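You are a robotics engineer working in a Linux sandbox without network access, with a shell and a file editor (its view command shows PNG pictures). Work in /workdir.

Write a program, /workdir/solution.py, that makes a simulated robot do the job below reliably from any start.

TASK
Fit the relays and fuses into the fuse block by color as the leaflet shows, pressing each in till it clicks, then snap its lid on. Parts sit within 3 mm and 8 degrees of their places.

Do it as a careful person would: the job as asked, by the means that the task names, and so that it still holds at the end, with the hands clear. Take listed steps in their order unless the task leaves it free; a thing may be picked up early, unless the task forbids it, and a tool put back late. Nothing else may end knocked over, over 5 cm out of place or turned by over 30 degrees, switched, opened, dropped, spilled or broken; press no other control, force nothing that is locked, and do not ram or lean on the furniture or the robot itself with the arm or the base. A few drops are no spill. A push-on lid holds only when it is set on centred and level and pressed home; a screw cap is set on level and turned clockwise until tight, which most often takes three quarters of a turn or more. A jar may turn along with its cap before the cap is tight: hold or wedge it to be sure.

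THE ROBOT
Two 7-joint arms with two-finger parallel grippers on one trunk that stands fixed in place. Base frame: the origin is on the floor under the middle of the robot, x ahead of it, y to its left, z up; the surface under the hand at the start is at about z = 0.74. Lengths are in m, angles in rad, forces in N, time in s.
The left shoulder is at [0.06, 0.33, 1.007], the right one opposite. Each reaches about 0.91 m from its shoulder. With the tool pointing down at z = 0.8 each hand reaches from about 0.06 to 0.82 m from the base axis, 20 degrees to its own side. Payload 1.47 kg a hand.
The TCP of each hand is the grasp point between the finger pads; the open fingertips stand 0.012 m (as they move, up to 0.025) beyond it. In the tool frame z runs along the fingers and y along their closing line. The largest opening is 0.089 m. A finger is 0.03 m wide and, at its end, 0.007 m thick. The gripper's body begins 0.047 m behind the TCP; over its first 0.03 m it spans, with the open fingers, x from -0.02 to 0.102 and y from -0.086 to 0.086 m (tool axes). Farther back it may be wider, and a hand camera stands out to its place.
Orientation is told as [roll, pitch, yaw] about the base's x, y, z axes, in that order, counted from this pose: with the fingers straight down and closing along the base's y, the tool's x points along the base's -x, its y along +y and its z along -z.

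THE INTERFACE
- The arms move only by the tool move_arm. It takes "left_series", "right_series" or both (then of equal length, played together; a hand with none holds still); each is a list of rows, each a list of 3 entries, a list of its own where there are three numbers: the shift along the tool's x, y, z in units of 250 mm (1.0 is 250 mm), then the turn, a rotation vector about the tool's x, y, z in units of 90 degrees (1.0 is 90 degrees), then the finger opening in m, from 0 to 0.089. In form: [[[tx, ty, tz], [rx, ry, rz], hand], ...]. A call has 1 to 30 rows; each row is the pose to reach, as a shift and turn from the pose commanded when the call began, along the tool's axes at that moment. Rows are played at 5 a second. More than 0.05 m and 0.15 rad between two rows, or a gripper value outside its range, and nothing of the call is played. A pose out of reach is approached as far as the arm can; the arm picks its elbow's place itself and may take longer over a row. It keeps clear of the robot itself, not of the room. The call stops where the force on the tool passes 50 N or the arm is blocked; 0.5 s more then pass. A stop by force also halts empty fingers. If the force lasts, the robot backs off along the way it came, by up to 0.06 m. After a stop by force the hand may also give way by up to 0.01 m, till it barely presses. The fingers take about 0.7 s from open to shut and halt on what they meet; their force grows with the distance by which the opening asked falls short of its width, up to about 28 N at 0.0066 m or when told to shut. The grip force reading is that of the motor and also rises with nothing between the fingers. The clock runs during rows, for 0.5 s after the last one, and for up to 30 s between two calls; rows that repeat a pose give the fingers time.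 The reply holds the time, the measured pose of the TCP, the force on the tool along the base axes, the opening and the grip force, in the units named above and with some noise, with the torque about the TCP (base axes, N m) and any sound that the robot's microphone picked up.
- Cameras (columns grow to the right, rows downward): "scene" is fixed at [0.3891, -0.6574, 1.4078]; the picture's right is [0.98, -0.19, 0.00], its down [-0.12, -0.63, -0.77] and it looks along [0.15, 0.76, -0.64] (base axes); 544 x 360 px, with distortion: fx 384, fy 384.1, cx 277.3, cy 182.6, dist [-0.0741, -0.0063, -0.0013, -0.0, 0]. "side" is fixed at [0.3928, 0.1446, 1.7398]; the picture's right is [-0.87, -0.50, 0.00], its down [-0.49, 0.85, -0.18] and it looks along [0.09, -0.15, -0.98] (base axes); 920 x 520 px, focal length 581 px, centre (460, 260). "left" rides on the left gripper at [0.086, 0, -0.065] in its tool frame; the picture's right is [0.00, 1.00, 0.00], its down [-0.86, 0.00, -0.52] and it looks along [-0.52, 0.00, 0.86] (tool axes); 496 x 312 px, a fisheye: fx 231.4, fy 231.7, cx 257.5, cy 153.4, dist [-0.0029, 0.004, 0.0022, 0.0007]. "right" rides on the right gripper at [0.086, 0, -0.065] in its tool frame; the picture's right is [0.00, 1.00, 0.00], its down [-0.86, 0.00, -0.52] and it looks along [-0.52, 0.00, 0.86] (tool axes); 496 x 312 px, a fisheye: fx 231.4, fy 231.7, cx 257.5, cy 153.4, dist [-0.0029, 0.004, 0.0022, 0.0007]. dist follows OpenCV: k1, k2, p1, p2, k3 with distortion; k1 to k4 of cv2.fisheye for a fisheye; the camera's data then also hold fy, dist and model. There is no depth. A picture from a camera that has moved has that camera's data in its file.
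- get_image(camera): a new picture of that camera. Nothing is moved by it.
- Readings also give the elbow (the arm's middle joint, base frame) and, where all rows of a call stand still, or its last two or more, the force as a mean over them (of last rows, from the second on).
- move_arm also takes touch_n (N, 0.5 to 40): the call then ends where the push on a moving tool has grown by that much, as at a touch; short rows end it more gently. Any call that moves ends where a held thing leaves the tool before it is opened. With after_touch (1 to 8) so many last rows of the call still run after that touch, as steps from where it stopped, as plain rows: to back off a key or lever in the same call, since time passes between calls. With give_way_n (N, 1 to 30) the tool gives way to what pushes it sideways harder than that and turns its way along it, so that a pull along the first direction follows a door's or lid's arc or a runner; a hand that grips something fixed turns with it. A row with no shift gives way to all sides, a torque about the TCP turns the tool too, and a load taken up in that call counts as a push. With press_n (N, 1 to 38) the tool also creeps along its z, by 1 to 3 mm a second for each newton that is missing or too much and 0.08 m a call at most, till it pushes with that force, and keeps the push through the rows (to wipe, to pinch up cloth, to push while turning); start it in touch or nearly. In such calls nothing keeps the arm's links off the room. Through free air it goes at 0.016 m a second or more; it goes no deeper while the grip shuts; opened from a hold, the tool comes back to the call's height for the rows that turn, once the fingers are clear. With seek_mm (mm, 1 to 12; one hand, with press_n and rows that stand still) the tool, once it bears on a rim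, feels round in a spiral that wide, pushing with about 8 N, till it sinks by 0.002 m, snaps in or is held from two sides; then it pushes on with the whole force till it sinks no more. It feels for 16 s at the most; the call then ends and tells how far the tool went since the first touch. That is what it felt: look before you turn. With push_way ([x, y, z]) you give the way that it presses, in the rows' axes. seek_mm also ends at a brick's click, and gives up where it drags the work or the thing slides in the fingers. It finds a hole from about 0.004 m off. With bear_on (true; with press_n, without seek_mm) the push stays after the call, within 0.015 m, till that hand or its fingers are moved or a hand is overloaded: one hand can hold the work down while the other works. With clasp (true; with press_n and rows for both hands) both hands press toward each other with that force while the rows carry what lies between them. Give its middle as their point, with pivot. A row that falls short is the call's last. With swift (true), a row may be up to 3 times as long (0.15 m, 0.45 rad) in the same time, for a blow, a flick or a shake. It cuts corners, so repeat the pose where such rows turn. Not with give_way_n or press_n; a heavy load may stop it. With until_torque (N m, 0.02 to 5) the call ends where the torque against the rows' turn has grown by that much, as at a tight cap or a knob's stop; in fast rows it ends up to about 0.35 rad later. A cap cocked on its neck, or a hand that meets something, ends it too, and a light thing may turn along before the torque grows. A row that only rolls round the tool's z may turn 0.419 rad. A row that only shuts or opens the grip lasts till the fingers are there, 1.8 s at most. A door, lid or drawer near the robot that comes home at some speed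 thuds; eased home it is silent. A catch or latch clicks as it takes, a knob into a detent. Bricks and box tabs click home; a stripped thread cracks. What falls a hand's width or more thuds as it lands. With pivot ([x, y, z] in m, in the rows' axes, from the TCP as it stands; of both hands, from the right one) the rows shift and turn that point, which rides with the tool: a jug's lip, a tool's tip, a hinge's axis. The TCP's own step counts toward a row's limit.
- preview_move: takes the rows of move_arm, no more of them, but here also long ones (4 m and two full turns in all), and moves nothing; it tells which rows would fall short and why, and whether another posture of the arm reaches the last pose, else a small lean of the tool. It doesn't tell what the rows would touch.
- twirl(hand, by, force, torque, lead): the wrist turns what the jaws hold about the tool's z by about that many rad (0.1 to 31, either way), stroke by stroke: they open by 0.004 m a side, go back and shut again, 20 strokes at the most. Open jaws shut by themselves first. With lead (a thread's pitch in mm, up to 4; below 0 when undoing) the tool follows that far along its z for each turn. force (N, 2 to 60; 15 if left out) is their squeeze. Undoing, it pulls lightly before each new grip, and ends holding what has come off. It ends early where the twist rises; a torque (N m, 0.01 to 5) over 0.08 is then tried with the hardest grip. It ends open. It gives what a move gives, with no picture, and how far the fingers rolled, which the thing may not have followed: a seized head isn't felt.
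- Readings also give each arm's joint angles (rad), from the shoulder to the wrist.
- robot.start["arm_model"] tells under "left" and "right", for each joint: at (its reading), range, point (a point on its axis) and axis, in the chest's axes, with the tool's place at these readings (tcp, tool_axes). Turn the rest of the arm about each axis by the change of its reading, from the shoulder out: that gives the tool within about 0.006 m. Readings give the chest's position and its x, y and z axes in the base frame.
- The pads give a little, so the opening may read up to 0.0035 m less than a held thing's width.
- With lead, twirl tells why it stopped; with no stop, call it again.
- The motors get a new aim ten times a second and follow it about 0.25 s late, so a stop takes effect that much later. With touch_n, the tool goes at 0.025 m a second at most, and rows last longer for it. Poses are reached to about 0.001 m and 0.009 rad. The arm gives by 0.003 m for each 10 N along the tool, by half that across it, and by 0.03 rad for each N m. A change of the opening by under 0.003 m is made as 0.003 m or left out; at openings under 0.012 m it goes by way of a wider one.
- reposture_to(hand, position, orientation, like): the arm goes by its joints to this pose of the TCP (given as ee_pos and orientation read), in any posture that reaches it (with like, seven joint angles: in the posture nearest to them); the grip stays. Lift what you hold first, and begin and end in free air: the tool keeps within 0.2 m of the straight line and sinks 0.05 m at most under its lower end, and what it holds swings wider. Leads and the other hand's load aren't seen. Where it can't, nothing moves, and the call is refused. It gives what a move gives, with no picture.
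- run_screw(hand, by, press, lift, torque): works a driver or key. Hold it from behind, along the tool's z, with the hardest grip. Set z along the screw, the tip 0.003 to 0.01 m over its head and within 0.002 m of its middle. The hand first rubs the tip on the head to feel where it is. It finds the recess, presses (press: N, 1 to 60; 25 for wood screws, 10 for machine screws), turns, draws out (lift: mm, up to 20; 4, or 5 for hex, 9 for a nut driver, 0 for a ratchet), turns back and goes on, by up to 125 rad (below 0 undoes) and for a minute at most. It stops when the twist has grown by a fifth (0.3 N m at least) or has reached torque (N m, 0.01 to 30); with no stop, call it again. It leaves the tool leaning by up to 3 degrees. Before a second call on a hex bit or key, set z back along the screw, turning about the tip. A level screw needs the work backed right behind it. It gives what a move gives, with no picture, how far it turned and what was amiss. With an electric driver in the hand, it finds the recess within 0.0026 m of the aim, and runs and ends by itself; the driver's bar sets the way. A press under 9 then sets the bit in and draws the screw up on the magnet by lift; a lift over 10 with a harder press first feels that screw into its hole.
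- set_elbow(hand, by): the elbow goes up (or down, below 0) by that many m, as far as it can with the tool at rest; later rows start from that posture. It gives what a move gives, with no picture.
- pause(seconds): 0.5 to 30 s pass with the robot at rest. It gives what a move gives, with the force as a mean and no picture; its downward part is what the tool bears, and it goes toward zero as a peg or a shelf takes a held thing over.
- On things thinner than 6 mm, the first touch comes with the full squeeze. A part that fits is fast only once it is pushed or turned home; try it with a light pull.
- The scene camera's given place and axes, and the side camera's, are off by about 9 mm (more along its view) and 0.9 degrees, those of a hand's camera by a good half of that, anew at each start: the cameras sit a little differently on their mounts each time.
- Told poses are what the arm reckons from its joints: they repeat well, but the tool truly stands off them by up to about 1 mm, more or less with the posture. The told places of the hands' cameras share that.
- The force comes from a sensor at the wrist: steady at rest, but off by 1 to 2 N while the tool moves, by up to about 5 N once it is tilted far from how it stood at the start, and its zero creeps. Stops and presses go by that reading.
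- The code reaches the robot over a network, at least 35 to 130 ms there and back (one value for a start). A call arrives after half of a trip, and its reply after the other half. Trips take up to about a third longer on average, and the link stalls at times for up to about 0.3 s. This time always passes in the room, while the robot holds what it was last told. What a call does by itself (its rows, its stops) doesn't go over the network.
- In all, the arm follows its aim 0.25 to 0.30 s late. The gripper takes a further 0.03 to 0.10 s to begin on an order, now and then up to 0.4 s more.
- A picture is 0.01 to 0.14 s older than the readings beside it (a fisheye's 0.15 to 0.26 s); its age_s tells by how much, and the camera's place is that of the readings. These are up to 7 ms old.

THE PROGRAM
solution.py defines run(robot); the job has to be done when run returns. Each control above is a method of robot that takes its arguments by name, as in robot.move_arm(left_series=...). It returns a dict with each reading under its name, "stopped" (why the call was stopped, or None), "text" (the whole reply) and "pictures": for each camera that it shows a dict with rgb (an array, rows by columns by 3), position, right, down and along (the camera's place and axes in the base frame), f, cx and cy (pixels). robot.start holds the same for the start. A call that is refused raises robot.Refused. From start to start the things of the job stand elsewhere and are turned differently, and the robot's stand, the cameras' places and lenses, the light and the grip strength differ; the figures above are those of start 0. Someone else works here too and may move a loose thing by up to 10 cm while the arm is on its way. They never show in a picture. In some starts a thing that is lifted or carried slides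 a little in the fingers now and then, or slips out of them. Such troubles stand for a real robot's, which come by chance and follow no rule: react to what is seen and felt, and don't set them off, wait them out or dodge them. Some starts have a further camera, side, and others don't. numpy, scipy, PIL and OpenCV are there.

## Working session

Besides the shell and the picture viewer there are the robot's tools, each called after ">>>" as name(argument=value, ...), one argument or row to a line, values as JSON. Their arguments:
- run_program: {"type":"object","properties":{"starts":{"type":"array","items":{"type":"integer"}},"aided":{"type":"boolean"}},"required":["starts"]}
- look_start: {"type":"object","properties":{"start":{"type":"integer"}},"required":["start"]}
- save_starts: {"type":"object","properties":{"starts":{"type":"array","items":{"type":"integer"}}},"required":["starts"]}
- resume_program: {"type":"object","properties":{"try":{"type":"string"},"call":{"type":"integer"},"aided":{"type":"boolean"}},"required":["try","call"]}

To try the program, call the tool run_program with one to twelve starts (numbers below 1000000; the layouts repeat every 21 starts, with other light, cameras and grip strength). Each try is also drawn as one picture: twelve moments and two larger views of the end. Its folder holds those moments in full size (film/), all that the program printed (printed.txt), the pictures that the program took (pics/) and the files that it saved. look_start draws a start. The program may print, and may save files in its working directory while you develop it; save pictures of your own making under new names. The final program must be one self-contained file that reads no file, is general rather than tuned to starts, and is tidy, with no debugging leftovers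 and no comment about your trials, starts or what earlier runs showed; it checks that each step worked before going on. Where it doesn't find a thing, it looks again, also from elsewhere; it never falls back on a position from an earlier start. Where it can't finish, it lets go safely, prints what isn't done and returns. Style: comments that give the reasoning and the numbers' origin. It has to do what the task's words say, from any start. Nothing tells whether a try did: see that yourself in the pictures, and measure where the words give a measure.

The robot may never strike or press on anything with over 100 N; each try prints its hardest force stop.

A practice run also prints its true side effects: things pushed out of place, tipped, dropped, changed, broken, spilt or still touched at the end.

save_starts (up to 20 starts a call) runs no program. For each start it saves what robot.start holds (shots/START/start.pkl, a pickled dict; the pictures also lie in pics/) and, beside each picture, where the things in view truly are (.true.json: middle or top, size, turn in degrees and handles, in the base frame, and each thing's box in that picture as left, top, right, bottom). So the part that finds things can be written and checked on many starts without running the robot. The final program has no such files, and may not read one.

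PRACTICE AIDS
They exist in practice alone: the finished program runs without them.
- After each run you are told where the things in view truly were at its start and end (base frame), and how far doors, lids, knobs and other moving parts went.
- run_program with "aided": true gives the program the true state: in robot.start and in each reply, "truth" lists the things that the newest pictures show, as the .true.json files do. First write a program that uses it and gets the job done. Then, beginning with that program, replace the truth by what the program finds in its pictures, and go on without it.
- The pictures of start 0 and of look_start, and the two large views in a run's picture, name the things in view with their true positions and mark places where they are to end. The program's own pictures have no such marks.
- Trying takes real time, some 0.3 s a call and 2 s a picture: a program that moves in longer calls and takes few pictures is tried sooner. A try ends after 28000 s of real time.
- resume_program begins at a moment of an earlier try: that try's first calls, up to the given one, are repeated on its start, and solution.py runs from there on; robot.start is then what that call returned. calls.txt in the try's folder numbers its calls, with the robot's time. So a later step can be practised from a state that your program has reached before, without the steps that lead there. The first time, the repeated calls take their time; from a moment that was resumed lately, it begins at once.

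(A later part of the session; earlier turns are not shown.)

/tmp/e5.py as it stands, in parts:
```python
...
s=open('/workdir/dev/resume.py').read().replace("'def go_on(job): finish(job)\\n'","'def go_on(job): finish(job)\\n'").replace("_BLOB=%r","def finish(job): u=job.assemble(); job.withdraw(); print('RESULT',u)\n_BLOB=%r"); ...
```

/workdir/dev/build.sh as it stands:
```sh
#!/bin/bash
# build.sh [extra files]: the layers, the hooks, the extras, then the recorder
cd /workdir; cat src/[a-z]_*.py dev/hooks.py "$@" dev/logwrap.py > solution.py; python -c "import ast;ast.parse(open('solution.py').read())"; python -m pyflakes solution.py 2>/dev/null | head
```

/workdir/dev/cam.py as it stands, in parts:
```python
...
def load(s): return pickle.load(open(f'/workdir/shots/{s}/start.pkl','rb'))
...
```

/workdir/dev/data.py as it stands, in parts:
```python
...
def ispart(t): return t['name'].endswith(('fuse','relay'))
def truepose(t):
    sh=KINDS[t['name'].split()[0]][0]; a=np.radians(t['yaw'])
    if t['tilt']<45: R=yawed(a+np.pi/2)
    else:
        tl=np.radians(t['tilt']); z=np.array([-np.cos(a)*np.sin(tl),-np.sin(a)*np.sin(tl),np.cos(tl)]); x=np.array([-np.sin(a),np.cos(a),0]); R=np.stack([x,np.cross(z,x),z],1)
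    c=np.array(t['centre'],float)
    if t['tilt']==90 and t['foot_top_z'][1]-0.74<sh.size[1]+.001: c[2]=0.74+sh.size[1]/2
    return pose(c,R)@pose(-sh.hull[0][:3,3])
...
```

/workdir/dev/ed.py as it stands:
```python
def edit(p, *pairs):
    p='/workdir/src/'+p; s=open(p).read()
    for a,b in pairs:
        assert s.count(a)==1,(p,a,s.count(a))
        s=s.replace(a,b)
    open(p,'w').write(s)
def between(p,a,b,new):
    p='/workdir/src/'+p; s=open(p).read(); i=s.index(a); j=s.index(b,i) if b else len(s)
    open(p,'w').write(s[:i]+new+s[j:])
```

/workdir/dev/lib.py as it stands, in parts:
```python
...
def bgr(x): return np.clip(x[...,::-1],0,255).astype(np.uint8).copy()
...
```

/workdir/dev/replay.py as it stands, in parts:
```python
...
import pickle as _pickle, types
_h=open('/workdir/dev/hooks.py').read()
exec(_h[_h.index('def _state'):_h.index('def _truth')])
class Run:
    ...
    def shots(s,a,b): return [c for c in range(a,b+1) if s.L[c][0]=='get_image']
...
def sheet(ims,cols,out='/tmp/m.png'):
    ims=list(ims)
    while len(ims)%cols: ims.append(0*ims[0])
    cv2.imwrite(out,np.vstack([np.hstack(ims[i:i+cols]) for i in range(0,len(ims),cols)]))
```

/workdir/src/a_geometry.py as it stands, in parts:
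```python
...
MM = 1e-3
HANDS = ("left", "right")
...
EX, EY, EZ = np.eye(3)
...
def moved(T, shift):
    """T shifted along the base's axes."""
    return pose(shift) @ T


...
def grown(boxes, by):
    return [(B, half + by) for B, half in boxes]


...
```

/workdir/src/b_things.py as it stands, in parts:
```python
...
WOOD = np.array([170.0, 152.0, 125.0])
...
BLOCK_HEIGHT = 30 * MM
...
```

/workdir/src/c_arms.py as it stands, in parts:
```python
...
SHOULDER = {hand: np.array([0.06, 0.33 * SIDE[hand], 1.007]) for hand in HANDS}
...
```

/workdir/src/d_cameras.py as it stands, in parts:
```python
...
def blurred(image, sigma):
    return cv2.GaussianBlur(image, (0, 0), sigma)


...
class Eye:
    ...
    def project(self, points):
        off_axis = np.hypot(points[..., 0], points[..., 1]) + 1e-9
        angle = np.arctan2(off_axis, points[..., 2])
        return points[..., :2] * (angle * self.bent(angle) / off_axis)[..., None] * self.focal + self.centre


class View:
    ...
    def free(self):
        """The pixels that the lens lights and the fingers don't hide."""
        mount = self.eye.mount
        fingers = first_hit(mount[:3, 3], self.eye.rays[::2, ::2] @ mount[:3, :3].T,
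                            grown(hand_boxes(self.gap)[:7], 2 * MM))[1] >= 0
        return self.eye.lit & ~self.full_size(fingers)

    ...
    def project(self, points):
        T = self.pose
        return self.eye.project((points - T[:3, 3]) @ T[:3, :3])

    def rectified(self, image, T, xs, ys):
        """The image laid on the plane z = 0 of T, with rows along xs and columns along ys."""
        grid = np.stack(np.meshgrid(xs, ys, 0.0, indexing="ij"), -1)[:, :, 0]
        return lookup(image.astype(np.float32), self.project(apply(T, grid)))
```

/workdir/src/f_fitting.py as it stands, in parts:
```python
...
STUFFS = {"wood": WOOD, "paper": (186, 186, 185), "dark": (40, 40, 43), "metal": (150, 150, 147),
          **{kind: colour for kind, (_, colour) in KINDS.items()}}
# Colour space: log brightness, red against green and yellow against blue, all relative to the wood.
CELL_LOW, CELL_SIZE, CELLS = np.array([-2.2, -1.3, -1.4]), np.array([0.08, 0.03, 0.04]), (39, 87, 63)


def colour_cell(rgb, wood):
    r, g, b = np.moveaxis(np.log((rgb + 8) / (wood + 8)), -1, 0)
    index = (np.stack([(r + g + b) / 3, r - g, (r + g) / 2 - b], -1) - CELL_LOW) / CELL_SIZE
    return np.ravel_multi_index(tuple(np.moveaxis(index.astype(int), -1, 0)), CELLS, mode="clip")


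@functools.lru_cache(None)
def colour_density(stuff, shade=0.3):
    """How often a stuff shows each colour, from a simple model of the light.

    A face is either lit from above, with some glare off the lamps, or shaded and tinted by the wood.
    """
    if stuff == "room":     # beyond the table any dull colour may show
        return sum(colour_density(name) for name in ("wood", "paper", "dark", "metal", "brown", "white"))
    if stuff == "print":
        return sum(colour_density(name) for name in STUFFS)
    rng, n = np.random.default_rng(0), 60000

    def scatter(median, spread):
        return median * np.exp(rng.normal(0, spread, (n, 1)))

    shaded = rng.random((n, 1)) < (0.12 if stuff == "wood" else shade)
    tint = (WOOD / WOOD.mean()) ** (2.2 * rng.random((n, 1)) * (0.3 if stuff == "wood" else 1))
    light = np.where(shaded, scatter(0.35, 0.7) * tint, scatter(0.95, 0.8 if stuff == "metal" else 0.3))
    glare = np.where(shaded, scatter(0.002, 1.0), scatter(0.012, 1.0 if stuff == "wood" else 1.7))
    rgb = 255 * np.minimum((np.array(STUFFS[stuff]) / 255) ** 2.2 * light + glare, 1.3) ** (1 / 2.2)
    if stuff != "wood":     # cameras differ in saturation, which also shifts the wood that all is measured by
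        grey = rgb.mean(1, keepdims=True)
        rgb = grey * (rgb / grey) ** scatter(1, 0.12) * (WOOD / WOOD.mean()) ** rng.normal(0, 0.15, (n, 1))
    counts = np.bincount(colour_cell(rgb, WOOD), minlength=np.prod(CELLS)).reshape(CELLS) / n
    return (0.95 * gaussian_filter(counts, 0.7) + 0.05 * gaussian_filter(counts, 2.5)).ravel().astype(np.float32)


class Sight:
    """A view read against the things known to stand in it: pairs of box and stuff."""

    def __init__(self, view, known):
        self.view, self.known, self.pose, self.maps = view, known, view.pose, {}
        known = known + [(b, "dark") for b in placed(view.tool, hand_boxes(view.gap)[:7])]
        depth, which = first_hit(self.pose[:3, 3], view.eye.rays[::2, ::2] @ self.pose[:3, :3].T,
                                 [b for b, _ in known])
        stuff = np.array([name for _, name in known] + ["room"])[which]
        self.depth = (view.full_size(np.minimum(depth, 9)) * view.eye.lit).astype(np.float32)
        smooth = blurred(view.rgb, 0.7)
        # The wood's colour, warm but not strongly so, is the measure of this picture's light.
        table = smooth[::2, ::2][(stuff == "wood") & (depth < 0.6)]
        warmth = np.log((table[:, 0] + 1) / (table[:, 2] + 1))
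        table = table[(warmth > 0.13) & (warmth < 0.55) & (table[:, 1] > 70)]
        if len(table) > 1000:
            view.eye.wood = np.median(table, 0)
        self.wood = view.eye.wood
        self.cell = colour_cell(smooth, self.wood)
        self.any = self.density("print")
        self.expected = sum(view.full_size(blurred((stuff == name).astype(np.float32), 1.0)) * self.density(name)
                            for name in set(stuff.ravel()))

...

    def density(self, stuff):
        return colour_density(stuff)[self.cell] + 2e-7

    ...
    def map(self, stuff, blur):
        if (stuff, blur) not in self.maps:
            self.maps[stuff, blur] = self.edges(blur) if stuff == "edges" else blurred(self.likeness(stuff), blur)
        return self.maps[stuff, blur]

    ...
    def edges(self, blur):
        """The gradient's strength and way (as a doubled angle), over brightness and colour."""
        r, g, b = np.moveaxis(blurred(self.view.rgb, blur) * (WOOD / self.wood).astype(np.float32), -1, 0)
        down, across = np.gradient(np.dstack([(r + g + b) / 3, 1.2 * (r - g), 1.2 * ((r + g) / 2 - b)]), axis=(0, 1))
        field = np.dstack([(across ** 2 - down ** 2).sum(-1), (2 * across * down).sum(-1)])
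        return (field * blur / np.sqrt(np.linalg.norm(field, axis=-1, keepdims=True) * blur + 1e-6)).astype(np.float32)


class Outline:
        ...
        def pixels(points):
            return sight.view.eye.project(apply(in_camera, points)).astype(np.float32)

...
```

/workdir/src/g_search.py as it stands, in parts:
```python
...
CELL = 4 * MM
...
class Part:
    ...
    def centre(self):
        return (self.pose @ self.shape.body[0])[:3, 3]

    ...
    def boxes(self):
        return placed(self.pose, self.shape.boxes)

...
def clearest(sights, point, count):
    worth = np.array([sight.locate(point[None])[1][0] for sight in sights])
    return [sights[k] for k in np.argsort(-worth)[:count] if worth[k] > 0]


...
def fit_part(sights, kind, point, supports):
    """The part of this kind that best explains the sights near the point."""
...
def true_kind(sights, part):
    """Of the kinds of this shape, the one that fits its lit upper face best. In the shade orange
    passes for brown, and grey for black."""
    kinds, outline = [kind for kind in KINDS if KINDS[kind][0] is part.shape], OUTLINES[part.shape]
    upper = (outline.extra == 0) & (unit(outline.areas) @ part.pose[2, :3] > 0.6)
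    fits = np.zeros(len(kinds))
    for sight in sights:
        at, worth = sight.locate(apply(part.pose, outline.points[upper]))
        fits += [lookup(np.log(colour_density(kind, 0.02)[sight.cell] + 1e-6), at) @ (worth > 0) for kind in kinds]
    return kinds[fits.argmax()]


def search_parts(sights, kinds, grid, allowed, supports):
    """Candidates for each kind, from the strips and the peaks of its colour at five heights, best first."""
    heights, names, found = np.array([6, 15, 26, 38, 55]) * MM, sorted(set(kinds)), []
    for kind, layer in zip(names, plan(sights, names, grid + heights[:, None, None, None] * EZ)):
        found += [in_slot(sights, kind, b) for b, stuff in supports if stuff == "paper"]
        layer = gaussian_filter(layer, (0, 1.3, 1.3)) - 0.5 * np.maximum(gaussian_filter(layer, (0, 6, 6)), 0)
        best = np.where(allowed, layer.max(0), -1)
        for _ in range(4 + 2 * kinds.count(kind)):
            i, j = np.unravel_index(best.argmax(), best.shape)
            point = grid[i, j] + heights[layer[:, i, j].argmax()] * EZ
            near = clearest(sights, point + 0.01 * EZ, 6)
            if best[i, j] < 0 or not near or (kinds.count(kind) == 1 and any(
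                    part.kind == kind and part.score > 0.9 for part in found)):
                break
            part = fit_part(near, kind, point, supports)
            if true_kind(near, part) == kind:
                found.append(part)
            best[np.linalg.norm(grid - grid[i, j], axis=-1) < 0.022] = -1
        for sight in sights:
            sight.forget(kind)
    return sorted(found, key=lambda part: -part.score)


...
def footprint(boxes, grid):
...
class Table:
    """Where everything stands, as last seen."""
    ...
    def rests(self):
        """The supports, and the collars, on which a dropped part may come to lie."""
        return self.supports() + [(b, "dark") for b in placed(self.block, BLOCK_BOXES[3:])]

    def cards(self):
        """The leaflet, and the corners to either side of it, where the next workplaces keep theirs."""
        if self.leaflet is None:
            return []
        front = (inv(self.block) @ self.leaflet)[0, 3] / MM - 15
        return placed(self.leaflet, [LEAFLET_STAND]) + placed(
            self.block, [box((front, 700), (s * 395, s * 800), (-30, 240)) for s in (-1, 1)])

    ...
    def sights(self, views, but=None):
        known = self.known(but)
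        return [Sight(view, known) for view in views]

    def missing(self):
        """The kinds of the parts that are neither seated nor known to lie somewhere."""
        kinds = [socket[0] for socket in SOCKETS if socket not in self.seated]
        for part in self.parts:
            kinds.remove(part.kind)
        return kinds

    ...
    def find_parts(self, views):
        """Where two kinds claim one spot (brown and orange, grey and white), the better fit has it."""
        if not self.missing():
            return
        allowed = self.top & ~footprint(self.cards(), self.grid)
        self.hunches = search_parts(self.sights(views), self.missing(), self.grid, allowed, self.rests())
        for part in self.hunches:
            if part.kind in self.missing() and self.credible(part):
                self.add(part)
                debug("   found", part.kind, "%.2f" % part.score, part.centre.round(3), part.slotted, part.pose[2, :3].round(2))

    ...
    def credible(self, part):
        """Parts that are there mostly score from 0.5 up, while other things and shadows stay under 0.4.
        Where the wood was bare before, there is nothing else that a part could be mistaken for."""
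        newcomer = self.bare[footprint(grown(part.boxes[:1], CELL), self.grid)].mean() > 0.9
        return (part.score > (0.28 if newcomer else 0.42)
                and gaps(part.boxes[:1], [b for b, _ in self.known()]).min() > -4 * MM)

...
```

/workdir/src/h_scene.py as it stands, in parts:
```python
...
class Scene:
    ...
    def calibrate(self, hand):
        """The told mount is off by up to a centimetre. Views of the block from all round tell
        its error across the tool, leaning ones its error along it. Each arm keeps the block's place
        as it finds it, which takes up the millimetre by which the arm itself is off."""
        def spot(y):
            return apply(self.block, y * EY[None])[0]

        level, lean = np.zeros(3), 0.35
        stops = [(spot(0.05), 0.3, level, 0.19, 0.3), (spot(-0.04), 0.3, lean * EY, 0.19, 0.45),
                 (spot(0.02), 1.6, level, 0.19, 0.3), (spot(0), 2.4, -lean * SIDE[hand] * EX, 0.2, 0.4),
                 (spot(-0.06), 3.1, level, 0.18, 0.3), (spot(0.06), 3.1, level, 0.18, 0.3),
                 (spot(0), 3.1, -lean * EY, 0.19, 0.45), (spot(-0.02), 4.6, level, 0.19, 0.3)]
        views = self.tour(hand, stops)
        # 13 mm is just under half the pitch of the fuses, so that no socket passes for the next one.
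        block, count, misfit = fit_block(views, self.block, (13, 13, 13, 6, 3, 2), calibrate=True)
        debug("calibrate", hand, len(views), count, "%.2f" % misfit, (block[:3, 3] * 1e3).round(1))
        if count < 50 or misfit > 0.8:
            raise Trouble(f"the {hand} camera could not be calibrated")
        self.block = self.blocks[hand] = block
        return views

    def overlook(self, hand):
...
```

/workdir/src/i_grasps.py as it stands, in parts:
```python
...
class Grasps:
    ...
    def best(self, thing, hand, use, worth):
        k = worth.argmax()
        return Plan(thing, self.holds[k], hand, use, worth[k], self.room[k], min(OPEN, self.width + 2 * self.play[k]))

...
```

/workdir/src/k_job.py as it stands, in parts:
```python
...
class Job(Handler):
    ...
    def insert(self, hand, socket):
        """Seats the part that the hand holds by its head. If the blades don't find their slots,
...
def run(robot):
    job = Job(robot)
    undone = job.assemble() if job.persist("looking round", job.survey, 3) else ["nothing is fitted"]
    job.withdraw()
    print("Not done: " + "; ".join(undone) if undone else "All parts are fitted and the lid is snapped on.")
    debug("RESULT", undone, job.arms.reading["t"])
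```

```bash
cd /workdir; export OMP_NUM_THREADS=1 OPENBLAS_NUM_THREADS=1; cat > /tmp/e.py <<'E'
import sys; sys.path.insert(0,'/workdir/dev')
from ed import *
edit('src/f_fitting.py',
('''        smooth = blurred(view.rgb, 0.7)
        # The wood's colour, warm but not strongly so, is the measure of this picture's light.
        table = smooth[::2, ::2][(stuff == "wood") & (depth < 0.6)]
        warmth = np.log((table[:, 0] + 1) / (table[:, 2] + 1))
        table = table[(warmth > 0.13) & (warmth < 0.55) & (table[:, 1] > 70)]
        if len(table) > 1000:
            view.eye.wood = np.median(table, 0)
        self.wood = view.eye.wood
        self.cell = colour_cell(smooth, self.wood)
''','''        # The wood is the measure of this picture's light. Grey things, 0.3 less warm, are left out.
        table = blurred(view.rgb, 0.7)[::2, ::2][(stuff == "wood") & (depth < 0.6)]
        light = np.log((table + 1) / view.eye.wood)
        table = table[(np.abs(light[:, 0] - light[:, 2]) < 0.2) & (light[:, 1] > -0.8)]
        self.rgb = balanced(view.rgb, wood_colour(table) if len(table) > 1000 else view.eye.wood)
        self.cell = colour_cell(blurred(self.rgb, 0.7))
'''),
('''def colour_cell(rgb, wood):
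    r, g, b = np.moveaxis(np.log((rgb + 8) / (wood + 8)), -1, 0)
''','''def wood_colour(pixels):
    """The median colour of wood. Its red is the first to be overexposed and its blue the last."""
    brightest = pixels.max(1)
    sound = pixels[brightest <= max(CLIPPED, np.percentile(brightest, 10))] + 1
    return np.median(sound / sound[:, 2:], 0) * np.median(pixels[:, 2])


def balanced(rgb, wood):
    """A picture as under a light in which the wood reads WOOD. A channel that is overexposed is
    taken to be at least as bright, against the wood, as the dimmest one that isn't."""
    light, sound = rgb / wood, rgb < CLIPPED
    dimmest = np.where(sound, light, np.inf).min(-1, keepdims=True)
    return (np.where(sound | np.isinf(dimmest), light, np.maximum(light, dimmest)) * WOOD).astype(np.float32)


def colour_cell(rgb):
    r, g, b = np.moveaxis(np.log((rgb + 8) / (WOOD + 8)), -1, 0)
'''),
('colour_cell(rgb, WOOD), minlength','colour_cell(rgb), minlength'),
('''np.array([0.08, 0.03, 0.04]), (39, 87, 63)
''','''np.array([0.08, 0.03, 0.04]), (39, 87, 63)
CLIPPED = 250       # of 255, less the grain
'''),
('blurred(self.view.rgb, blur) * (WOOD / self.wood).astype(np.float32)','blurred(self.rgb, blur)'),
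('''class Sight:
''','''def bench_colour(views, block):
    """How the wood looks to one camera, whatever its cast: from the mostly bare table in front of the block."""
    patch = moved(block, -BLOCK_HEIGHT * EZ), np.arange(-200, -80, 4) * MM, np.arange(-120, 120, 4) * MM
    return wood_colour(np.vstack([view.rectified(view.rgb, *patch)[view.rectified(view.free(), *patch) > 0.99]
                                  for view in views]))


class Sight:
'''))
edit('src/h_scene.py',('''        self.block = self.blocks[hand] = block
''','''        self.block = self.blocks[hand] = block
        self.eyes[hand].wood = bench_colour(views, block)
'''))
E
cp -r src /tmp/src_old; python /tmp/e.py
cat > dev/t_map.py <<'E'
# t_map.py gain_r,g,b run... : the survey of logged runs, with both cameras' pictures scaled and clipped
import sys; sys.path.insert(0,'/workdir/dev')
from replay import *
from data import ispart,truepose
from multiprocessing import Pool
cv2.setNumThreads(1)
def job(a):
    name,gain=a
    r=Run(name); c=r.N[0][0]; j=r.job(c); shots=r.shots(1,c); views=[r.view(j,k) for k in shots]; TP={}
    for k in shots:
        for t in r.L[k][2].get('truth',[]):
            if ispart(t): TP[t['name'],tuple(t['centre'])]=t
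    TP=list(TP.values()); out=''
    for h in HANDS:
        vs=[v for v in views if v.eye is j.eyes[h]]
        if gain is not None:
            w=bench_colour(vs[:8],j.blocks[h])
            for v in vs: v.rgb=np.minimum(v.rgb*(np.array(gain)/w),255).astype(np.float32)
        j.eyes[h].wood=bench_colour(vs[:8],j.blocks[h]); out+=' %s'%j.eyes[h].wood.round(0)
    T=Table(j.block); t0=time.time(); T.map(views)
    E=[]
    for p in T.parts:
        t=min([t for t in TP if t['name'].split()[0]==p.kind],key=lambda t:np.linalg.norm(t['centre']-p.centre))
        E.append(np.linalg.norm((truepose(t)@p.shape.body[0])[:3,3]-p.centre)*1e3)
    print(name,out,'t=%.0f missing %s strips %d leaflet %s lid %s clutter %d meanscore %.2f med %.1f'%(time.time()-t0,T.missing(),len(T.strips),T.leaflet is not None,T.lid is not None,len(T.clutter),np.mean([p.score for p in T.parts]),np.median(E)),
          ' '.join('%s(%.2f %.1f)'%(p.kind,p.score,e) for p,e in zip(T.parts,E) if e>13 or p.score<.55),flush=True)
if __name__=='__main__':
    gain=None if sys.argv[1]=='-' else [float(x) for x in sys.argv[1].split(',')]
    Pool(2).map(job,[(n,gain) for n in sys.argv[2:]],1)
E
R="025_start21 025_start23 025_start25 025_start27 025_start29 025_start34 025_start35"; ls -la runs/025_start30/log.pkl; time python dev/t_map.py - $R 025_start30; for r in $R; do grep -m12 " found " runs/$r/debug.txt | awk '{s+=$4} END {printf "%.2f ", s/NR}'; done
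```

```text
-rw-r--r-- 1 agent agent 486298741 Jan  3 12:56 runs/025_start30/log.pkl
0.94 1.04 0.88 1.03 0.90 0.98 1.00 Traceback (most recent call last):
  File "/tmp/e.py", line 3, in <module>
    edit('src/f_fitting.py',
    ~~~~^^^^^^^^^^^^^^^^^^^^
    ('''        smooth = blurred(view.rgb, 0.7)
    ^^^^^^^^^^^^^^^^^^^^^^^^^^^^^^^^^^^^^^^^^^^
    ...<49 lines>...
    class Sight:
    ^^^^^^^^^^^^
    '''))
    ^^^^^
  File "/workdir/dev/ed.py", line 2, in edit
    p='/workdir/src/'+p; s=open(p).read()
                           ~~~~^^^
FileNotFoundError: [Errno 2] No such file or directory: '/workdir/src/src/f_fitting.py'
multiprocessing.pool.RemoteTraceback: 
"""
Traceback (most recent call last):
  File "/workdir/dev/t_map.py", line 19, in job
    j.eyes[h].wood=bench_colour(vs[:8],j.blocks[h]); out+=' %s'%j.eyes[h].wood.round(0)
                   ^^^^^^^^^^^^
NameError: name 'bench_colour' is not defined
"""

The above exception was the direct cause of the following exception:

Traceback (most recent call last):
  File "/workdir/dev/t_map.py", line 29, in <module>
    Pool(2).map(job,[(n,gain) for n in sys.argv[2:]],1)
    ~~~~~~~~~~~^^^^^^^^^^^^^^^^^^^^^^^^^^^^^^^^^^^^^^^^
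NameError: name 'bench_colour' is not defined

real	0m2.398s
user	0m2.257s
sys	0m1.077s
```

```bash
cd /workdir; export OMP_NUM_THREADS=1 OPENBLAS_NUM_THREADS=1; sed -i "s#edit('src/#edit('#" /tmp/e.py; python /tmp/e.py; python - <<'E'
import pickle
p='/workdir/runs/025_start30/log.pkl'
L=pickle.load(open(p,'rb')); pickle.dump(L[:200],open(p,'wb'))
E
R="025_start21 025_start23 025_start25 025_start27 025_start29 025_start34 025_start35"; time python dev/t_map.py - $R 025_start30
```

```text
025_start23  [142. 126. 103.] [186. 167. 132.] t=49 missing [] strips 2 leaflet True lid True clutter 7 meanscore 1.04 med 1.0 
025_start21  [167. 145. 115.] [165. 139. 110.] t=49 missing ['brown'] strips 2 leaflet True lid True clutter 6 meanscore 0.93 med 0.8 
025_start27  [169. 147. 117.] [164. 148. 119.] t=41 missing [] strips 2 leaflet True lid True clutter 7 meanscore 1.02 med 0.5 
025_start25  [195. 170. 133.] [181. 156. 121.] t=48 missing [] strips 2 leaflet True lid True clutter 7 meanscore 0.87 med 1.3 
025_start29  [169. 147. 116.] [151. 131. 104.] t=46 missing [] strips 2 leaflet True lid True clutter 5 meanscore 0.90 med 1.7 
025_start34  [169. 149. 117.] [181. 161. 129.] t=42 missing [] strips 2 leaflet True lid True clutter 6 meanscore 0.97 med 0.7 black(0.55 1.1)
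025_start30  [159. 151. 133.] [227. 132.  86.] t=48 missing [] strips 2 leaflet True lid True clutter 7 meanscore 0.93 med 1.0 white(0.48 1.0)
025_start35  [202. 180. 148.] [164. 149. 123.] t=52 missing [] strips 2 leaflet True lid True clutter 5 meanscore 0.99 med 0.8 
real	3m11.378s
user	6m10.934s
sys	0m3.718s
```

```bash
cd /workdir; export OMP_NUM_THREADS=1 OPENBLAS_NUM_THREADS=1; grep -n "found\|refit" runs/025_start21/debug.txt | head -20; R="025_start21 025_start23 025_start25 025_start29"; time python dev/t_map.py 262,234,192 $R; python dev/t_map.py 130,150,190 $R;  python dev/t_map.py 255,140,90 $R
```

```text
5: 102    found blue 1.11 [0.648 0.308 0.744] False [0. 1. 0.]
6: 102    found red 1.10 [0.633 0.236 0.768] True [0. 0. 1.]
7: 102    found yellow 1.09 [0.458 0.093 0.744] False [0. 1. 0.]
8: 102    found orange 1.08 [0.607 0.159 0.744] False [0. 1. 0.]
9: 102    found green 1.05 [0.553 0.236 0.768] True [0. 0. 1.]
10: 102    found teal 1.03 [ 0.451 -0.029  0.748] False [0. 1. 0.]
11: 102    found purple 0.91 [ 0.729 -0.245  0.748] False [0. 1. 0.]
12: 102    found white 0.83 [0.735 0.182 0.744] False [0. 1. 0.]
13: 102    found black 0.77 [ 0.501 -0.248  0.754] False [0. 1. 0.]
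14: 102    found grey 0.69 [ 0.571 -0.293  0.754] False [0. 1. 0.]
15: 102    found black 0.64 [ 0.667 -0.278  0.754] False [0. 1. 0.]
163: 554    refit white ('1.35', array([-0.3, -0. , -0.1]), array([0., 1., 0.]), 'white')
182: 607    refit orange ('1.50', array([0.2, 0.1, 0. ]), array([0., 1., 0.]), 'orange')
201: 697    found brown 0.93 [0.336 0.061 0.744] False [0. 1. 0.]
025_start21  [275. 240. 192.] [271. 237. 192.] t=48 missing ['orange'] strips 2 leaflet True lid True clutter 7 meanscore 0.82 med 0.8 brown(0.36 504.8)
025_start23  [276. 241. 192.] [273. 240. 192.] t=49 missing ['orange'] strips 2 leaflet True lid True clutter 5 meanscore 0.94 med 1.1 yellow(0.91 202.4)
025_start25  [283. 244. 192.] [278. 241. 192.] t=52 missing ['orange'] strips 2 leaflet True lid True clutter 10 meanscore 0.82 med 1.3 yellow(0.81 245.5)
025_start29  [276. 241. 192.] [276. 240. 192.] t=58 missing ['orange'] strips 2 leaflet True lid True clutter 5 meanscore 0.83 med 1.7 
025_start21  [131. 151. 190.] [131. 151. 190.] t=48 missing ['white'] strips 2 leaflet True lid True clutter 6 meanscore 0.85 med 0.8 brown(0.30 615.4)
025_start23  [131. 151. 190.] [131. 150. 190.] t=50 missing [] strips 2 leaflet True lid True clutter 7 meanscore 0.98 med 1.0 
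025_start25  [131. 150. 190.] [131. 151. 190.] t=47 missing ['white'] strips 2 leaflet True lid True clutter 6 meanscore 0.84 med 1.3 
025_start29  [131. 151. 190.] [131. 151. 190.] t=50 missing ['white'] strips 2 leaflet True lid True clutter 4 meanscore 0.85 med 1.7 
025_start21  [264. 142.  90.] [261. 141.  90.] t=51 missing ['orange'] strips 2 leaflet True lid True clutter 7 meanscore 0.80 med 0.6 brown(0.30 608.9)
025_start23  [265. 143.  90.] [261. 142.  90.] t=54 missing ['white', 'orange'] strips 2 leaflet True lid True clutter 7 meanscore 0.95 med 1.1 yellow(0.82 202.4)
025_start25  [271. 145.  90.] [267. 143.  90.] t=50 missing ['orange'] strips 2 leaflet True lid True clutter 6 meanscore 0.77 med 1.3 yellow(0.70 245.5) grey(0.52 1.1)
025_start29  [265. 143.  90.] [266. 143.  90.] t=52 missing ['white', 'orange'] strips 2 leaflet True lid True clutter 8 meanscore 0.81 med 1.8 
real	1m48.938s
user	3m25.470s
sys	0m2.782s
```

```bash
cd /workdir; export OMP_NUM_THREADS=1 OPENBLAS_NUM_THREADS=1; cat > /tmp/e.py <<'E'
import sys; sys.path.insert(0,'/workdir/dev')
from ed import *
between('f_fitting.py','def balanced(rgb, wood):','def colour_cell(rgb):','')
edit('f_fitting.py',
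('''        self.rgb = balanced(view.rgb, wood_colour(table) if len(table) > 1000 else view.eye.wood)
''','''        wood = wood_colour(table) if len(table) > 1000 else view.eye.wood
        self.rgb = (view.rgb * WOOD / wood).astype(np.float32)
'''),
('def colour_density(stuff, shade=0.3):','def colour_density(stuff, wood, shade=0.3):'),
('''shaded and tinted by the wood.
''','''shaded and tinted by the wood.
    wood is the colour that the camera gives it, which tells where that camera overexposes.
'''),
('sum(colour_density(name) for name in ("wood"','sum(colour_density(name, wood) for name in ("wood"'),
('sum(colour_density(name) for name in STUFFS)','sum(colour_density(name, wood) for name in STUFFS)'),
('''    rgb = 255 * np.minimum((np.array(STUFFS[stuff]) / 255) ** 2.2 * light + glare, 1.3) ** (1 / 2.2)
''','''    rgb = 255 * ((np.array(STUFFS[stuff]) / 255) ** 2.2 * light + glare) ** (1 / 2.2)
'''),
('''    counts = np.bincount(''','''    rgb = np.minimum(rgb, 255 * WOOD / wood * scatter(1, 0.05))
    counts = np.bincount('''),
('''    def density(self, stuff):
        return colour_density(stuff)[self.cell] + 2e-7''','''    def density(self, stuff, shade=0.3):
        return colour_density(stuff, tuple(self.view.eye.wood), shade)[self.cell] + 2e-7'''),
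('''CLIPPED = 250       # of 255, less the grain
''',''),
('max(CLIPPED, np.percentile','max(250, np.percentile'),
)
edit('g_search.py',('np.log(colour_density(kind, 0.02)[sight.cell] + 1e-6)','np.log(sight.density(kind, 0.02) + 1e-6)'))
E
python /tmp/e.py; sed -n 1,75p src/f_fitting.py; R="025_start21 025_start23 025_start25 025_start29"; time python dev/t_map.py 262,234,192 $R; python dev/t_map.py 255,140,90 $R;  python dev/t_map.py - $R
```

```text
# ---------------------------------------------------------------- telling things by colour and outline

STUFFS = {"wood": WOOD, "paper": (186, 186, 185), "dark": (40, 40, 43), "metal": (150, 150, 147),
          **{kind: colour for kind, (_, colour) in KINDS.items()}}
# Colour space: log brightness, red against green and yellow against blue, all relative to the wood.
CELL_LOW, CELL_SIZE, CELLS = np.array([-2.2, -1.3, -1.4]), np.array([0.08, 0.03, 0.04]), (39, 87, 63)


def wood_colour(pixels):
    """The median colour of wood. Its red is the first to be overexposed and its blue the last."""
    brightest = pixels.max(1)
    sound = pixels[brightest <= max(250, np.percentile(brightest, 10))] + 1
    return np.median(sound / sound[:, 2:], 0) * np.median(pixels[:, 2])


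def colour_cell(rgb):
    r, g, b = np.moveaxis(np.log((rgb + 8) / (WOOD + 8)), -1, 0)
    index = (np.stack([(r + g + b) / 3, r - g, (r + g) / 2 - b], -1) - CELL_LOW) / CELL_SIZE
    return np.ravel_multi_index(tuple(np.moveaxis(index.astype(int), -1, 0)), CELLS, mode="clip")


@functools.lru_cache(None)
def colour_density(stuff, wood, shade=0.3):
    """How often a stuff shows each colour, from a simple model of the light.

    A face is either lit from above, with some glare off the lamps, or shaded and tinted by the wood.
    wood is the colour that the camera gives it, which tells where that camera overexposes.
    """
    if stuff == "room":     # beyond the table any dull colour may show
        return sum(colour_density(name, wood) for name in ("wood", "paper", "dark", "metal", "brown", "white"))
    if stuff == "print":
        return sum(colour_density(name, wood) for name in STUFFS)
    rng, n = np.random.default_rng(0), 60000

    def scatter(median, spread):
        return median * np.exp(rng.normal(0, spread, (n, 1)))

    shaded = rng.random((n, 1)) < (0.12 if stuff == "wood" else shade)
    tint = (WOOD / WOOD.mean()) ** (2.2 * rng.random((n, 1)) * (0.3 if stuff == "wood" else 1))
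    light = np.where(shaded, scatter(0.35, 0.7) * tint, scatter(0.95, 0.8 if stuff == "metal" else 0.3))
    glare = np.where(shaded, scatter(0.002, 1.0), scatter(0.012, 1.0 if stuff == "wood" else 1.7))
    rgb = 255 * ((np.array(STUFFS[stuff]) / 255) ** 2.2 * light + glare) ** (1 / 2.2)
    if stuff != "wood":     # cameras differ in saturation, which also shifts the wood that all is measured by
        grey = rgb.mean(1, keepdims=True)
        rgb = grey * (rgb / grey) ** scatter(1, 0.12) * (WOOD / WOOD.mean()) ** rng.normal(0, 0.15, (n, 1))
    rgb = np.minimum(rgb, 255 * WOOD / wood * scatter(1, 0.05))
    counts = np.bincount(colour_cell(rgb), minlength=np.prod(CELLS)).reshape(CELLS) / n
    return (0.95 * gaussian_filter(counts, 0.7) + 0.05 * gaussian_filter(counts, 2.5)).ravel().astype(np.float32)


def bench_colour(views, block):
    """How the wood looks to one camera, whatever its cast: from the mostly bare table in front of the block."""
    patch = moved(block, -BLOCK_HEIGHT * EZ), np.arange(-200, -80, 4) * MM, np.arange(-120, 120, 4) * MM
    return wood_colour(np.vstack([view.rectified(view.rgb, *patch)[view.rectified(view.free(), *patch) > 0.99]
                                  for view in views]))


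class Sight:
    """A view read against the things known to stand in it: pairs of box and stuff."""

    def __init__(self, view, known):
        self.view, self.known, self.pose, self.maps = view, known, view.pose, {}
        known = known + [(b, "dark") for b in placed(view.tool, hand_boxes(view.gap)[:7])]
        depth, which = first_hit(self.pose[:3, 3], view.eye.rays[::2, ::2] @ self.pose[:3, :3].T,
                                 [b for b, _ in known])
        stuff = np.array([name for _, name in known] + ["room"])[which]
        self.depth = (view.full_size(np.minimum(depth, 9)) * view.eye.lit).astype(np.float32)
        # The wood is the measure of this picture's light. Grey things, 0.3 less warm, are left out.
        table = blurred(view.rgb, 0.7)[::2, ::2][(stuff == "wood") & (depth < 0.6)]
        light = np.log((table + 1) / view.eye.wood)
        table = table[(np.abs(light[:, 0] - light[:, 2]) < 0.2) & (light[:, 1] > -0.8)]
        wood = wood_colour(table) if len(table) > 1000 else view.eye.wood
        self.rgb = (view.rgb * WOOD / wood).astype(np.float32)
025_start21  [275. 240. 192.] [271. 237. 192.] t=46 missing [] strips 2 leaflet True lid True clutter 6 meanscore 0.81 med 0.7 brown(0.37 504.8)
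025_start23  [276. 241. 192.] [273. 240. 192.] t=48 missing [] strips 2 leaflet True lid True clutter 5 meanscore 0.96 med 1.0 
025_start25  [283. 244. 192.] [278. 241. 192.] t=51 missing [] strips 2 leaflet True lid True clutter 7 meanscore 0.83 med 1.3 
025_start29  [276. 241. 192.] [276. 240. 192.] t=56 missing [] strips 2 leaflet True lid True clutter 8 meanscore 0.82 med 1.7 
025_start21  [264. 142.  90.] [261. 141.  90.] t=41 missing [] strips 2 leaflet True lid True clutter 8 meanscore 0.88 med 0.7 brown(0.30 608.7)
025_start23  [265. 143.  90.] [261. 142.  90.] t=44 missing [] strips 2 leaflet True lid True clutter 5 meanscore 1.03 med 1.1 
025_start25  [271. 145.  90.] [267. 143.  90.] t=44 missing [] strips 2 leaflet True lid True clutter 6 meanscore 0.88 med 1.3 
025_start29  [265. 143.  90.] [266. 143.  90.] t=48 missing [] strips 2 leaflet True lid True clutter 5 meanscore 0.89 med 1.7 
025_start21  [167. 145. 115.] [165. 139. 110.] t=43 missing ['brown'] strips 2 leaflet True lid True clutter 6 meanscore 0.93 med 0.8 
025_start23  [142. 126. 103.] [186. 167. 132.] t=45 missing [] strips 2 leaflet True lid True clutter 7 meanscore 1.04 med 1.0 
025_start25  [195. 170. 133.] [181. 156. 121.] t=46 missing [] strips 2 leaflet True lid True clutter 7 meanscore 0.87 med 1.3 
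025_start29  [169. 147. 116.] [151. 131. 104.] t=46 missing [] strips 2 leaflet True lid True clutter 5 meanscore 0.90 med 1.7 
real	1m46.065s
user	3m20.317s
sys	0m2.491s
```

```bash
cd /workdir; export OMP_NUM_THREADS=1 OPENBLAS_NUM_THREADS=1; cat > /tmp/a.py <<'E'
import sys; sys.path.insert(0,'/workdir/dev')
from replay import *
r=Run('025_start21'); c=r.N[0][0]; j=r.job(c); shots=r.shots(1,c); views=[r.view(j,k) for k in shots]
for h in HANDS: j.eyes[h].wood=bench_colour([v for v in views if v.eye is j.eyes[h]][:8],j.blocks[h])
T=j.table; T.parts=[p for p in T.parts]
tr=[t for k in shots for t in r.L[k][2].get('truth',[]) if 'brown' in t['name']][0]; print(tr)
T.find_parts(views)
for p in T.hunches: print(p.kind,round(p.score,2),p.centre.round(3))
S=T.sights(views); P=np.array(tr['centre'])
near=clearest(S,P+.01*EZ,6); p=fit_part(near,'brown',P,T.rests()); print(p.score,p.centre,true_kind(near,p))
ims=[]
for Q in [P]+[p.centre for p in T.hunches[:3]]:
  for s in clearest(S,Q+.01*EZ,6):
    u=s.view.project(Q).astype(int); im=cv2.copyMakeBorder(bgr(s.view.rgb),40,40,40,40,0)[u[1]:u[1]+80,u[0]:u[0]+80]; ims.append(cv2.resize(im,None,fx=2.5,fy=2.5,interpolation=cv2.INTER_CUBIC))
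  while len(ims)%6: ims.append(0*ims[0])
sheet(ims,6)
E
python /tmp/a.py; sed -n 185,203p runs/025_start21/debug.txt
```

```text
{'name': 'brown fuse', 'centre': [0.332, 0.065, 0.744], 'size': [0.009, 0.029, 0.034], 'yaw': 141.0, 'tilt': 90, 'foot_top_z': [0.74, 0.749]}
brown 0.42 [ 0.573 -0.385  0.744]
brown 0.4 [0.633 0.236 0.768]
brown 0.39 [0.919 0.26  0.744]
brown 0.31 [0.919 0.319 0.744]
brown 0.26 [0.919 0.323 0.744]
brown 0.25 [ 0.571 -0.355  0.763]
brown 0.22 [0.911 0.3   0.754]
brown 0.06 [ 0.72  -0.173  0.768]
1.004560112953186 [0.3364 0.0612 0.7444] brown
 614    take left pass short 0.1 [-0.1  0.6  0.3]
 615    gap 29.1 of 29.0 [-0.1  0.6  0.5]
 622       ~truth before err(tool) [-0.1  0.4  0.3] tilt 47 vs 47 yaw 76.0
 622    measure left 0.50 [ 0.5 -0.  -0.7] 2.2 deg
 622       ~truth after  err(tool) [ 0.4  0.4 -0.2] tilt 49 vs 47 yaw 76.0
 627    taker short 0.9 at 36.3 [ 0.1 -0.1  0.4]
 628    gap 9.3 of 9.0 [ 0.1 -0.1  0.7] [-0.1  0.3  0.2]
 634       ~truth before err(tool) [ 0.1 -0.3 -0.3] tilt 49 vs 47 yaw 75.0
 634    measure right 0.40 [ 0.2 -0.  -0.3] 1.3 deg
 634       ~truth after  err(tool) [ 0.2 -0.3 -0.5] tilt 49 vs 47 yaw 75.0
 643       ~truth at socket err(tool) [ 0.2 -0.3  0.4] tilt 0 vs 1 yaw 90.0
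 645       press 9 give_way_n [0.8 0.1 6.2] [-0.6 -1.7  8. ] 
 646       press 15 give_way_n [0.8 0.  5. ] [-0.2  0.  13.2] 
 647    heard: snap
 647       press 19 pivot [ 0.7 -0.2  0.6] [-5.  -3.  21.9] 
 697    confirm lid 0.71 [-0.2 -0.3]
 697    found brown 0.93 [0.336 0.061 0.744] False [0. 1. 0.]
 697 brown pass left room 7.0 worth 7.6 t 1058.0
 704    confirm brown 0.93 0.89 [ 0.4 -0.4]
```

View /tmp/m.png

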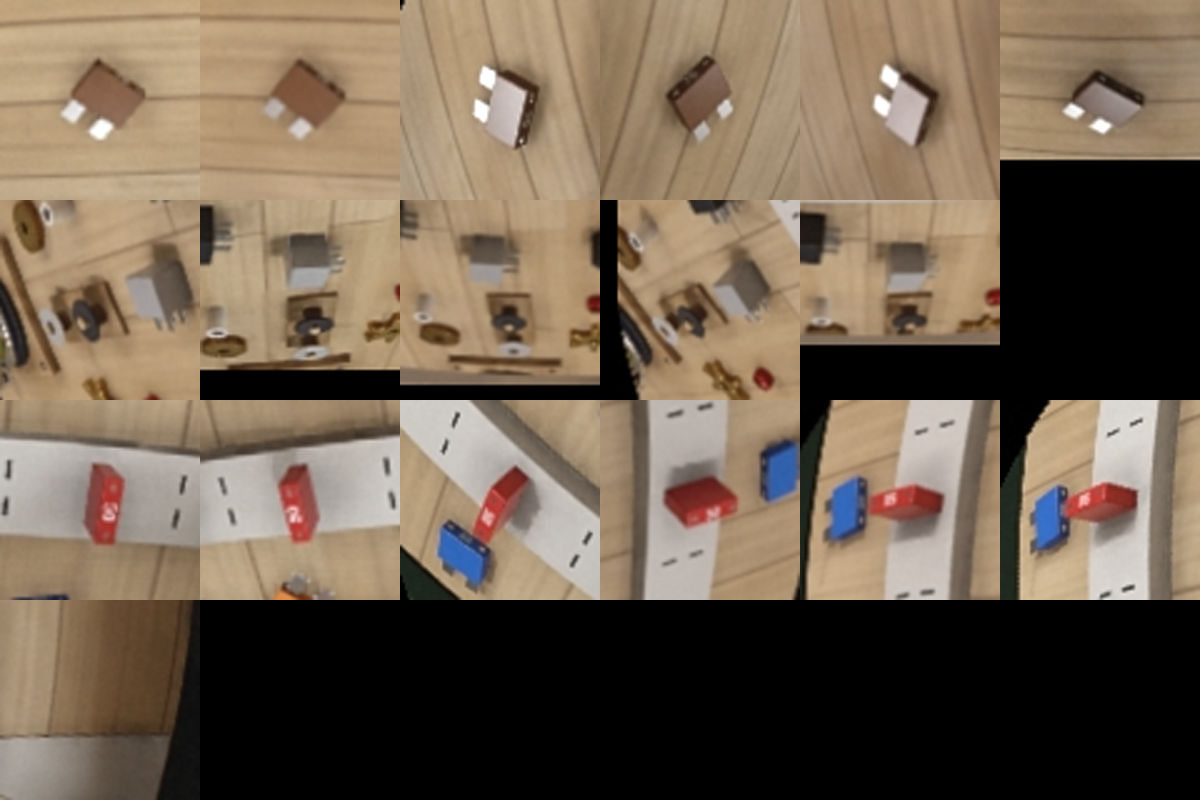

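```bash
cd /workdir; export OMP_NUM_THREADS=1 OPENBLAS_NUM_THREADS=1; cat > /tmp/e.py <<'E'
import sys; sys.path.insert(0,'/workdir/dev')
from ed import *
edit('g_search.py',
('''        for _ in range(4 + 2 * kinds.count(kind)):
''','''        for tried in range(14):
'''),
('''            if best[i, j] < 0 or not near or (kinds.count(kind) == 1 and any(
                    part.kind == kind and part.score > 0.9 for part in found)):
                break
            part = fit_part(near, kind, point, supports)
            if true_kind(near, part) == kind:
                found.append(part)
''','''            # A very good fit ends the search at once, a fair one after six peaks.
            good = [part.centre for part in found if part.kind == kind and part.score > (0.9 if tried < 6 else 0.55)]
            if best[i, j] < 0 or (good and (kinds.count(kind) == 1 or np.ptp(good, axis=0).max() > 0.02)):
                break
            part = fit_part(near, kind, point, supports) if near else None
            if part and true_kind(near, part) == kind:
                found.append(part)
'''),
('''        allowed = self.top & ~footprint(self.cards(), self.grid)
''','''        reach = np.min([np.linalg.norm(self.grid - SHOULDER[hand], axis=-1) for hand in HANDS], 0)
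        allowed = self.top & ~footprint(self.cards(), self.grid) & (reach < 0.88)
'''),
('''        Where the wood was bare before, there is nothing else that a part could be mistaken for."""
        newcomer = self.bare[footprint(grown(part.boxes[:1], CELL), self.grid)].mean() > 0.9
''','''        Where the wood was bare before there is nothing to mistake for a part, but a shadow for a brown one."""
        under = self.bare[footprint(grown(part.boxes[:1], CELL), self.grid)]
        newcomer = part.kind != "brown" and under.sum() > 0.9 * under.size
'''))
E
python /tmp/e.py;  R="025_start21 025_start23 025_start25 025_start27 025_start29 025_start34 025_start35 025_start30"; time python dev/t_map.py - $R
```

```text
025_start21  [167. 145. 115.] [165. 139. 110.] t=42 missing [] strips 2 leaflet True lid True clutter 5 meanscore 0.94 med 0.8 
025_start23  [142. 126. 103.] [186. 167. 132.] t=45 missing [] strips 2 leaflet True lid True clutter 7 meanscore 1.04 med 1.0 
025_start27  [169. 147. 117.] [164. 148. 119.] t=39 missing [] strips 2 leaflet True lid True clutter 7 meanscore 1.02 med 0.5 
025_start25  [195. 170. 133.] [181. 156. 121.] t=45 missing [] strips 2 leaflet True lid True clutter 7 meanscore 0.87 med 1.3 
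025_start29  [169. 147. 116.] [151. 131. 104.] t=47 missing [] strips 2 leaflet True lid True clutter 5 meanscore 0.90 med 1.7 
025_start34  [169. 149. 117.] [181. 161. 129.] t=48 missing [] strips 2 leaflet True lid True clutter 6 meanscore 0.98 med 0.7 black(0.55 1.0)
025_start35  [202. 180. 148.] [164. 149. 123.] t=51 missing [] strips 2 leaflet True lid True clutter 5 meanscore 0.99 med 0.8 
025_start30  [159. 151. 133.] [227. 132.  86.] t=54 missing [] strips 2 leaflet True lid True clutter 7 meanscore 0.94 med 1.0 white(0.47 1.0)
real	3m13.631s
user	6m9.879s
sys	0m2.582s
```

```bash
cd /workdir; export OMP_NUM_THREADS=1 OPENBLAS_NUM_THREADS=1; grep -n "HEADROOM\|backed(\|reaches(" src/*.py | cut -c1-170; cat dev/ed.py; cat dev/resume.py
```

```text
src/h_scene.py:6:HEADROOM = 0.058    # the lid with its handle, and a seated relay, are 55 mm tall
src/h_scene.py:23:        slab = placed(pose(self.height * EZ), [box((0, 1500), (-1000, 1000), (-50, HEADROOM / MM))])
src/i_grasps.py:100:def backed(T, height):
src/i_grasps.py:102:    rise = height + HEADROOM + 0.01 - lowest(T, finger_boxes(0.03))
src/i_grasps.py:106:def reaches(hand, T, height):
src/i_grasps.py:107:    return in_reach(hand, T, 0.008) & in_reach(hand, backed(T, height), 0.008)
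src/i_grasps.py:123:            worth = (grasps.worth() - 100 * ~reaches(hand, tools, table.height) - shunned(hand, tools, failures)
src/i_grasps.py:128:                fits = [reaches(hand, home @ pose(R=yawed(a)) @ grasps.holds, table.height) for a in (0, np.pi)]
src/i_grasps.py:130:            elif home is not None and reaches(OTHER[hand], home @ pose(0.04 * EZ, DOWN), table.height):
src/i_grasps.py:158:                     - 100 * ~reaches(hand, path, table.height).all(0) - shunned(hand, tools, failures)
src/i_grasps.py:178:                              for rise in (0, 0.08)], 0) & reaches(hand, tools, table.height)
src/j_handling.py:63:        gain = self.height + HEADROOM + 0.01 - lowest(T, self.arms.boxes(hand))
src/j_handling.py:71:        self.arms.straight(hand, backed(self.arms.tool(hand), self.height))
src/j_handling.py:76:        self.go(plan.hand, backed(plan.tool, self.height))
src/j_handling.py:91:            self.go(plan.hand, backed(plan.tool, self.height))
src/j_handling.py:98:        self.arms.settle(plan.hand, backed(plan.tool, self.height))
src/j_handling.py:106:            arms.straight(hand, backed(plan.tool, self.height))
src/j_handling.py:132:        arms.straight(hand, backed(arms.tool(hand), self.height))
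src/j_handling.py:259:            good = reaches(hand, tools, self.height) & (stretch(hand, backed(tools, self.height)) > 0.25) & (
src/j_handling.py:266:        self.go(hand, moved(T, (HEADROOM + 0.012) * EZ))
def edit(p, *pairs):
    p='/workdir/src/'+p; s=open(p).read()
    for a,b in pairs:
        assert s.count(a)==1,(p,a,s.count(a))
        s=s.replace(a,b)
    open(p,'w').write(s)
def between(p,a,b,new):
    p='/workdir/src/'+p; s=open(p).read(); i=s.index(a); j=s.index(b,i) if b else len(s)
    open(p,'w').write(s[:i]+new+s[j:])
"""resume.py RUN CALL [body file]: builds a solution that goes on from the state noted at or before CALL"""
import sys,pickle,glob,base64,zlib,os
d=glob.glob('/workdir/runs/'+sys.argv[1])[0]
N=pickle.load(open(d+'/notes.pkl','rb'))
if len(sys.argv)<3:
    print([(i,t) for i,t,_ in N]); sys.exit()
i,tag,blob=[n for n in N if n[0]<=int(sys.argv[2])][-1]; print('state of call',i,tag)
body=open(sys.argv[3]).read() if len(sys.argv)>3 else 'def go_on(job): finish(job)\n'
open('/tmp/resume.py','w').write('''
import base64 as _b, zlib as _z
def finish(job): u=job.assemble(); job.withdraw(); print('RESULT',u)
_BLOB=%r
%s
def run(robot):
    robot.start = dict(robot.start, pictures={h: robot.get_image(camera=h)["pictures"][h] for h in HANDS})
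    job = Job(robot); _restore(job, _pickle.loads(_z.decompress(_b.b64decode(_BLOB)))['state']); go_on(job)
'''%(base64.b64encode(zlib.compress(blob)).decode(),body))
os.system('/workdir/dev/build.sh /tmp/resume.py')
```

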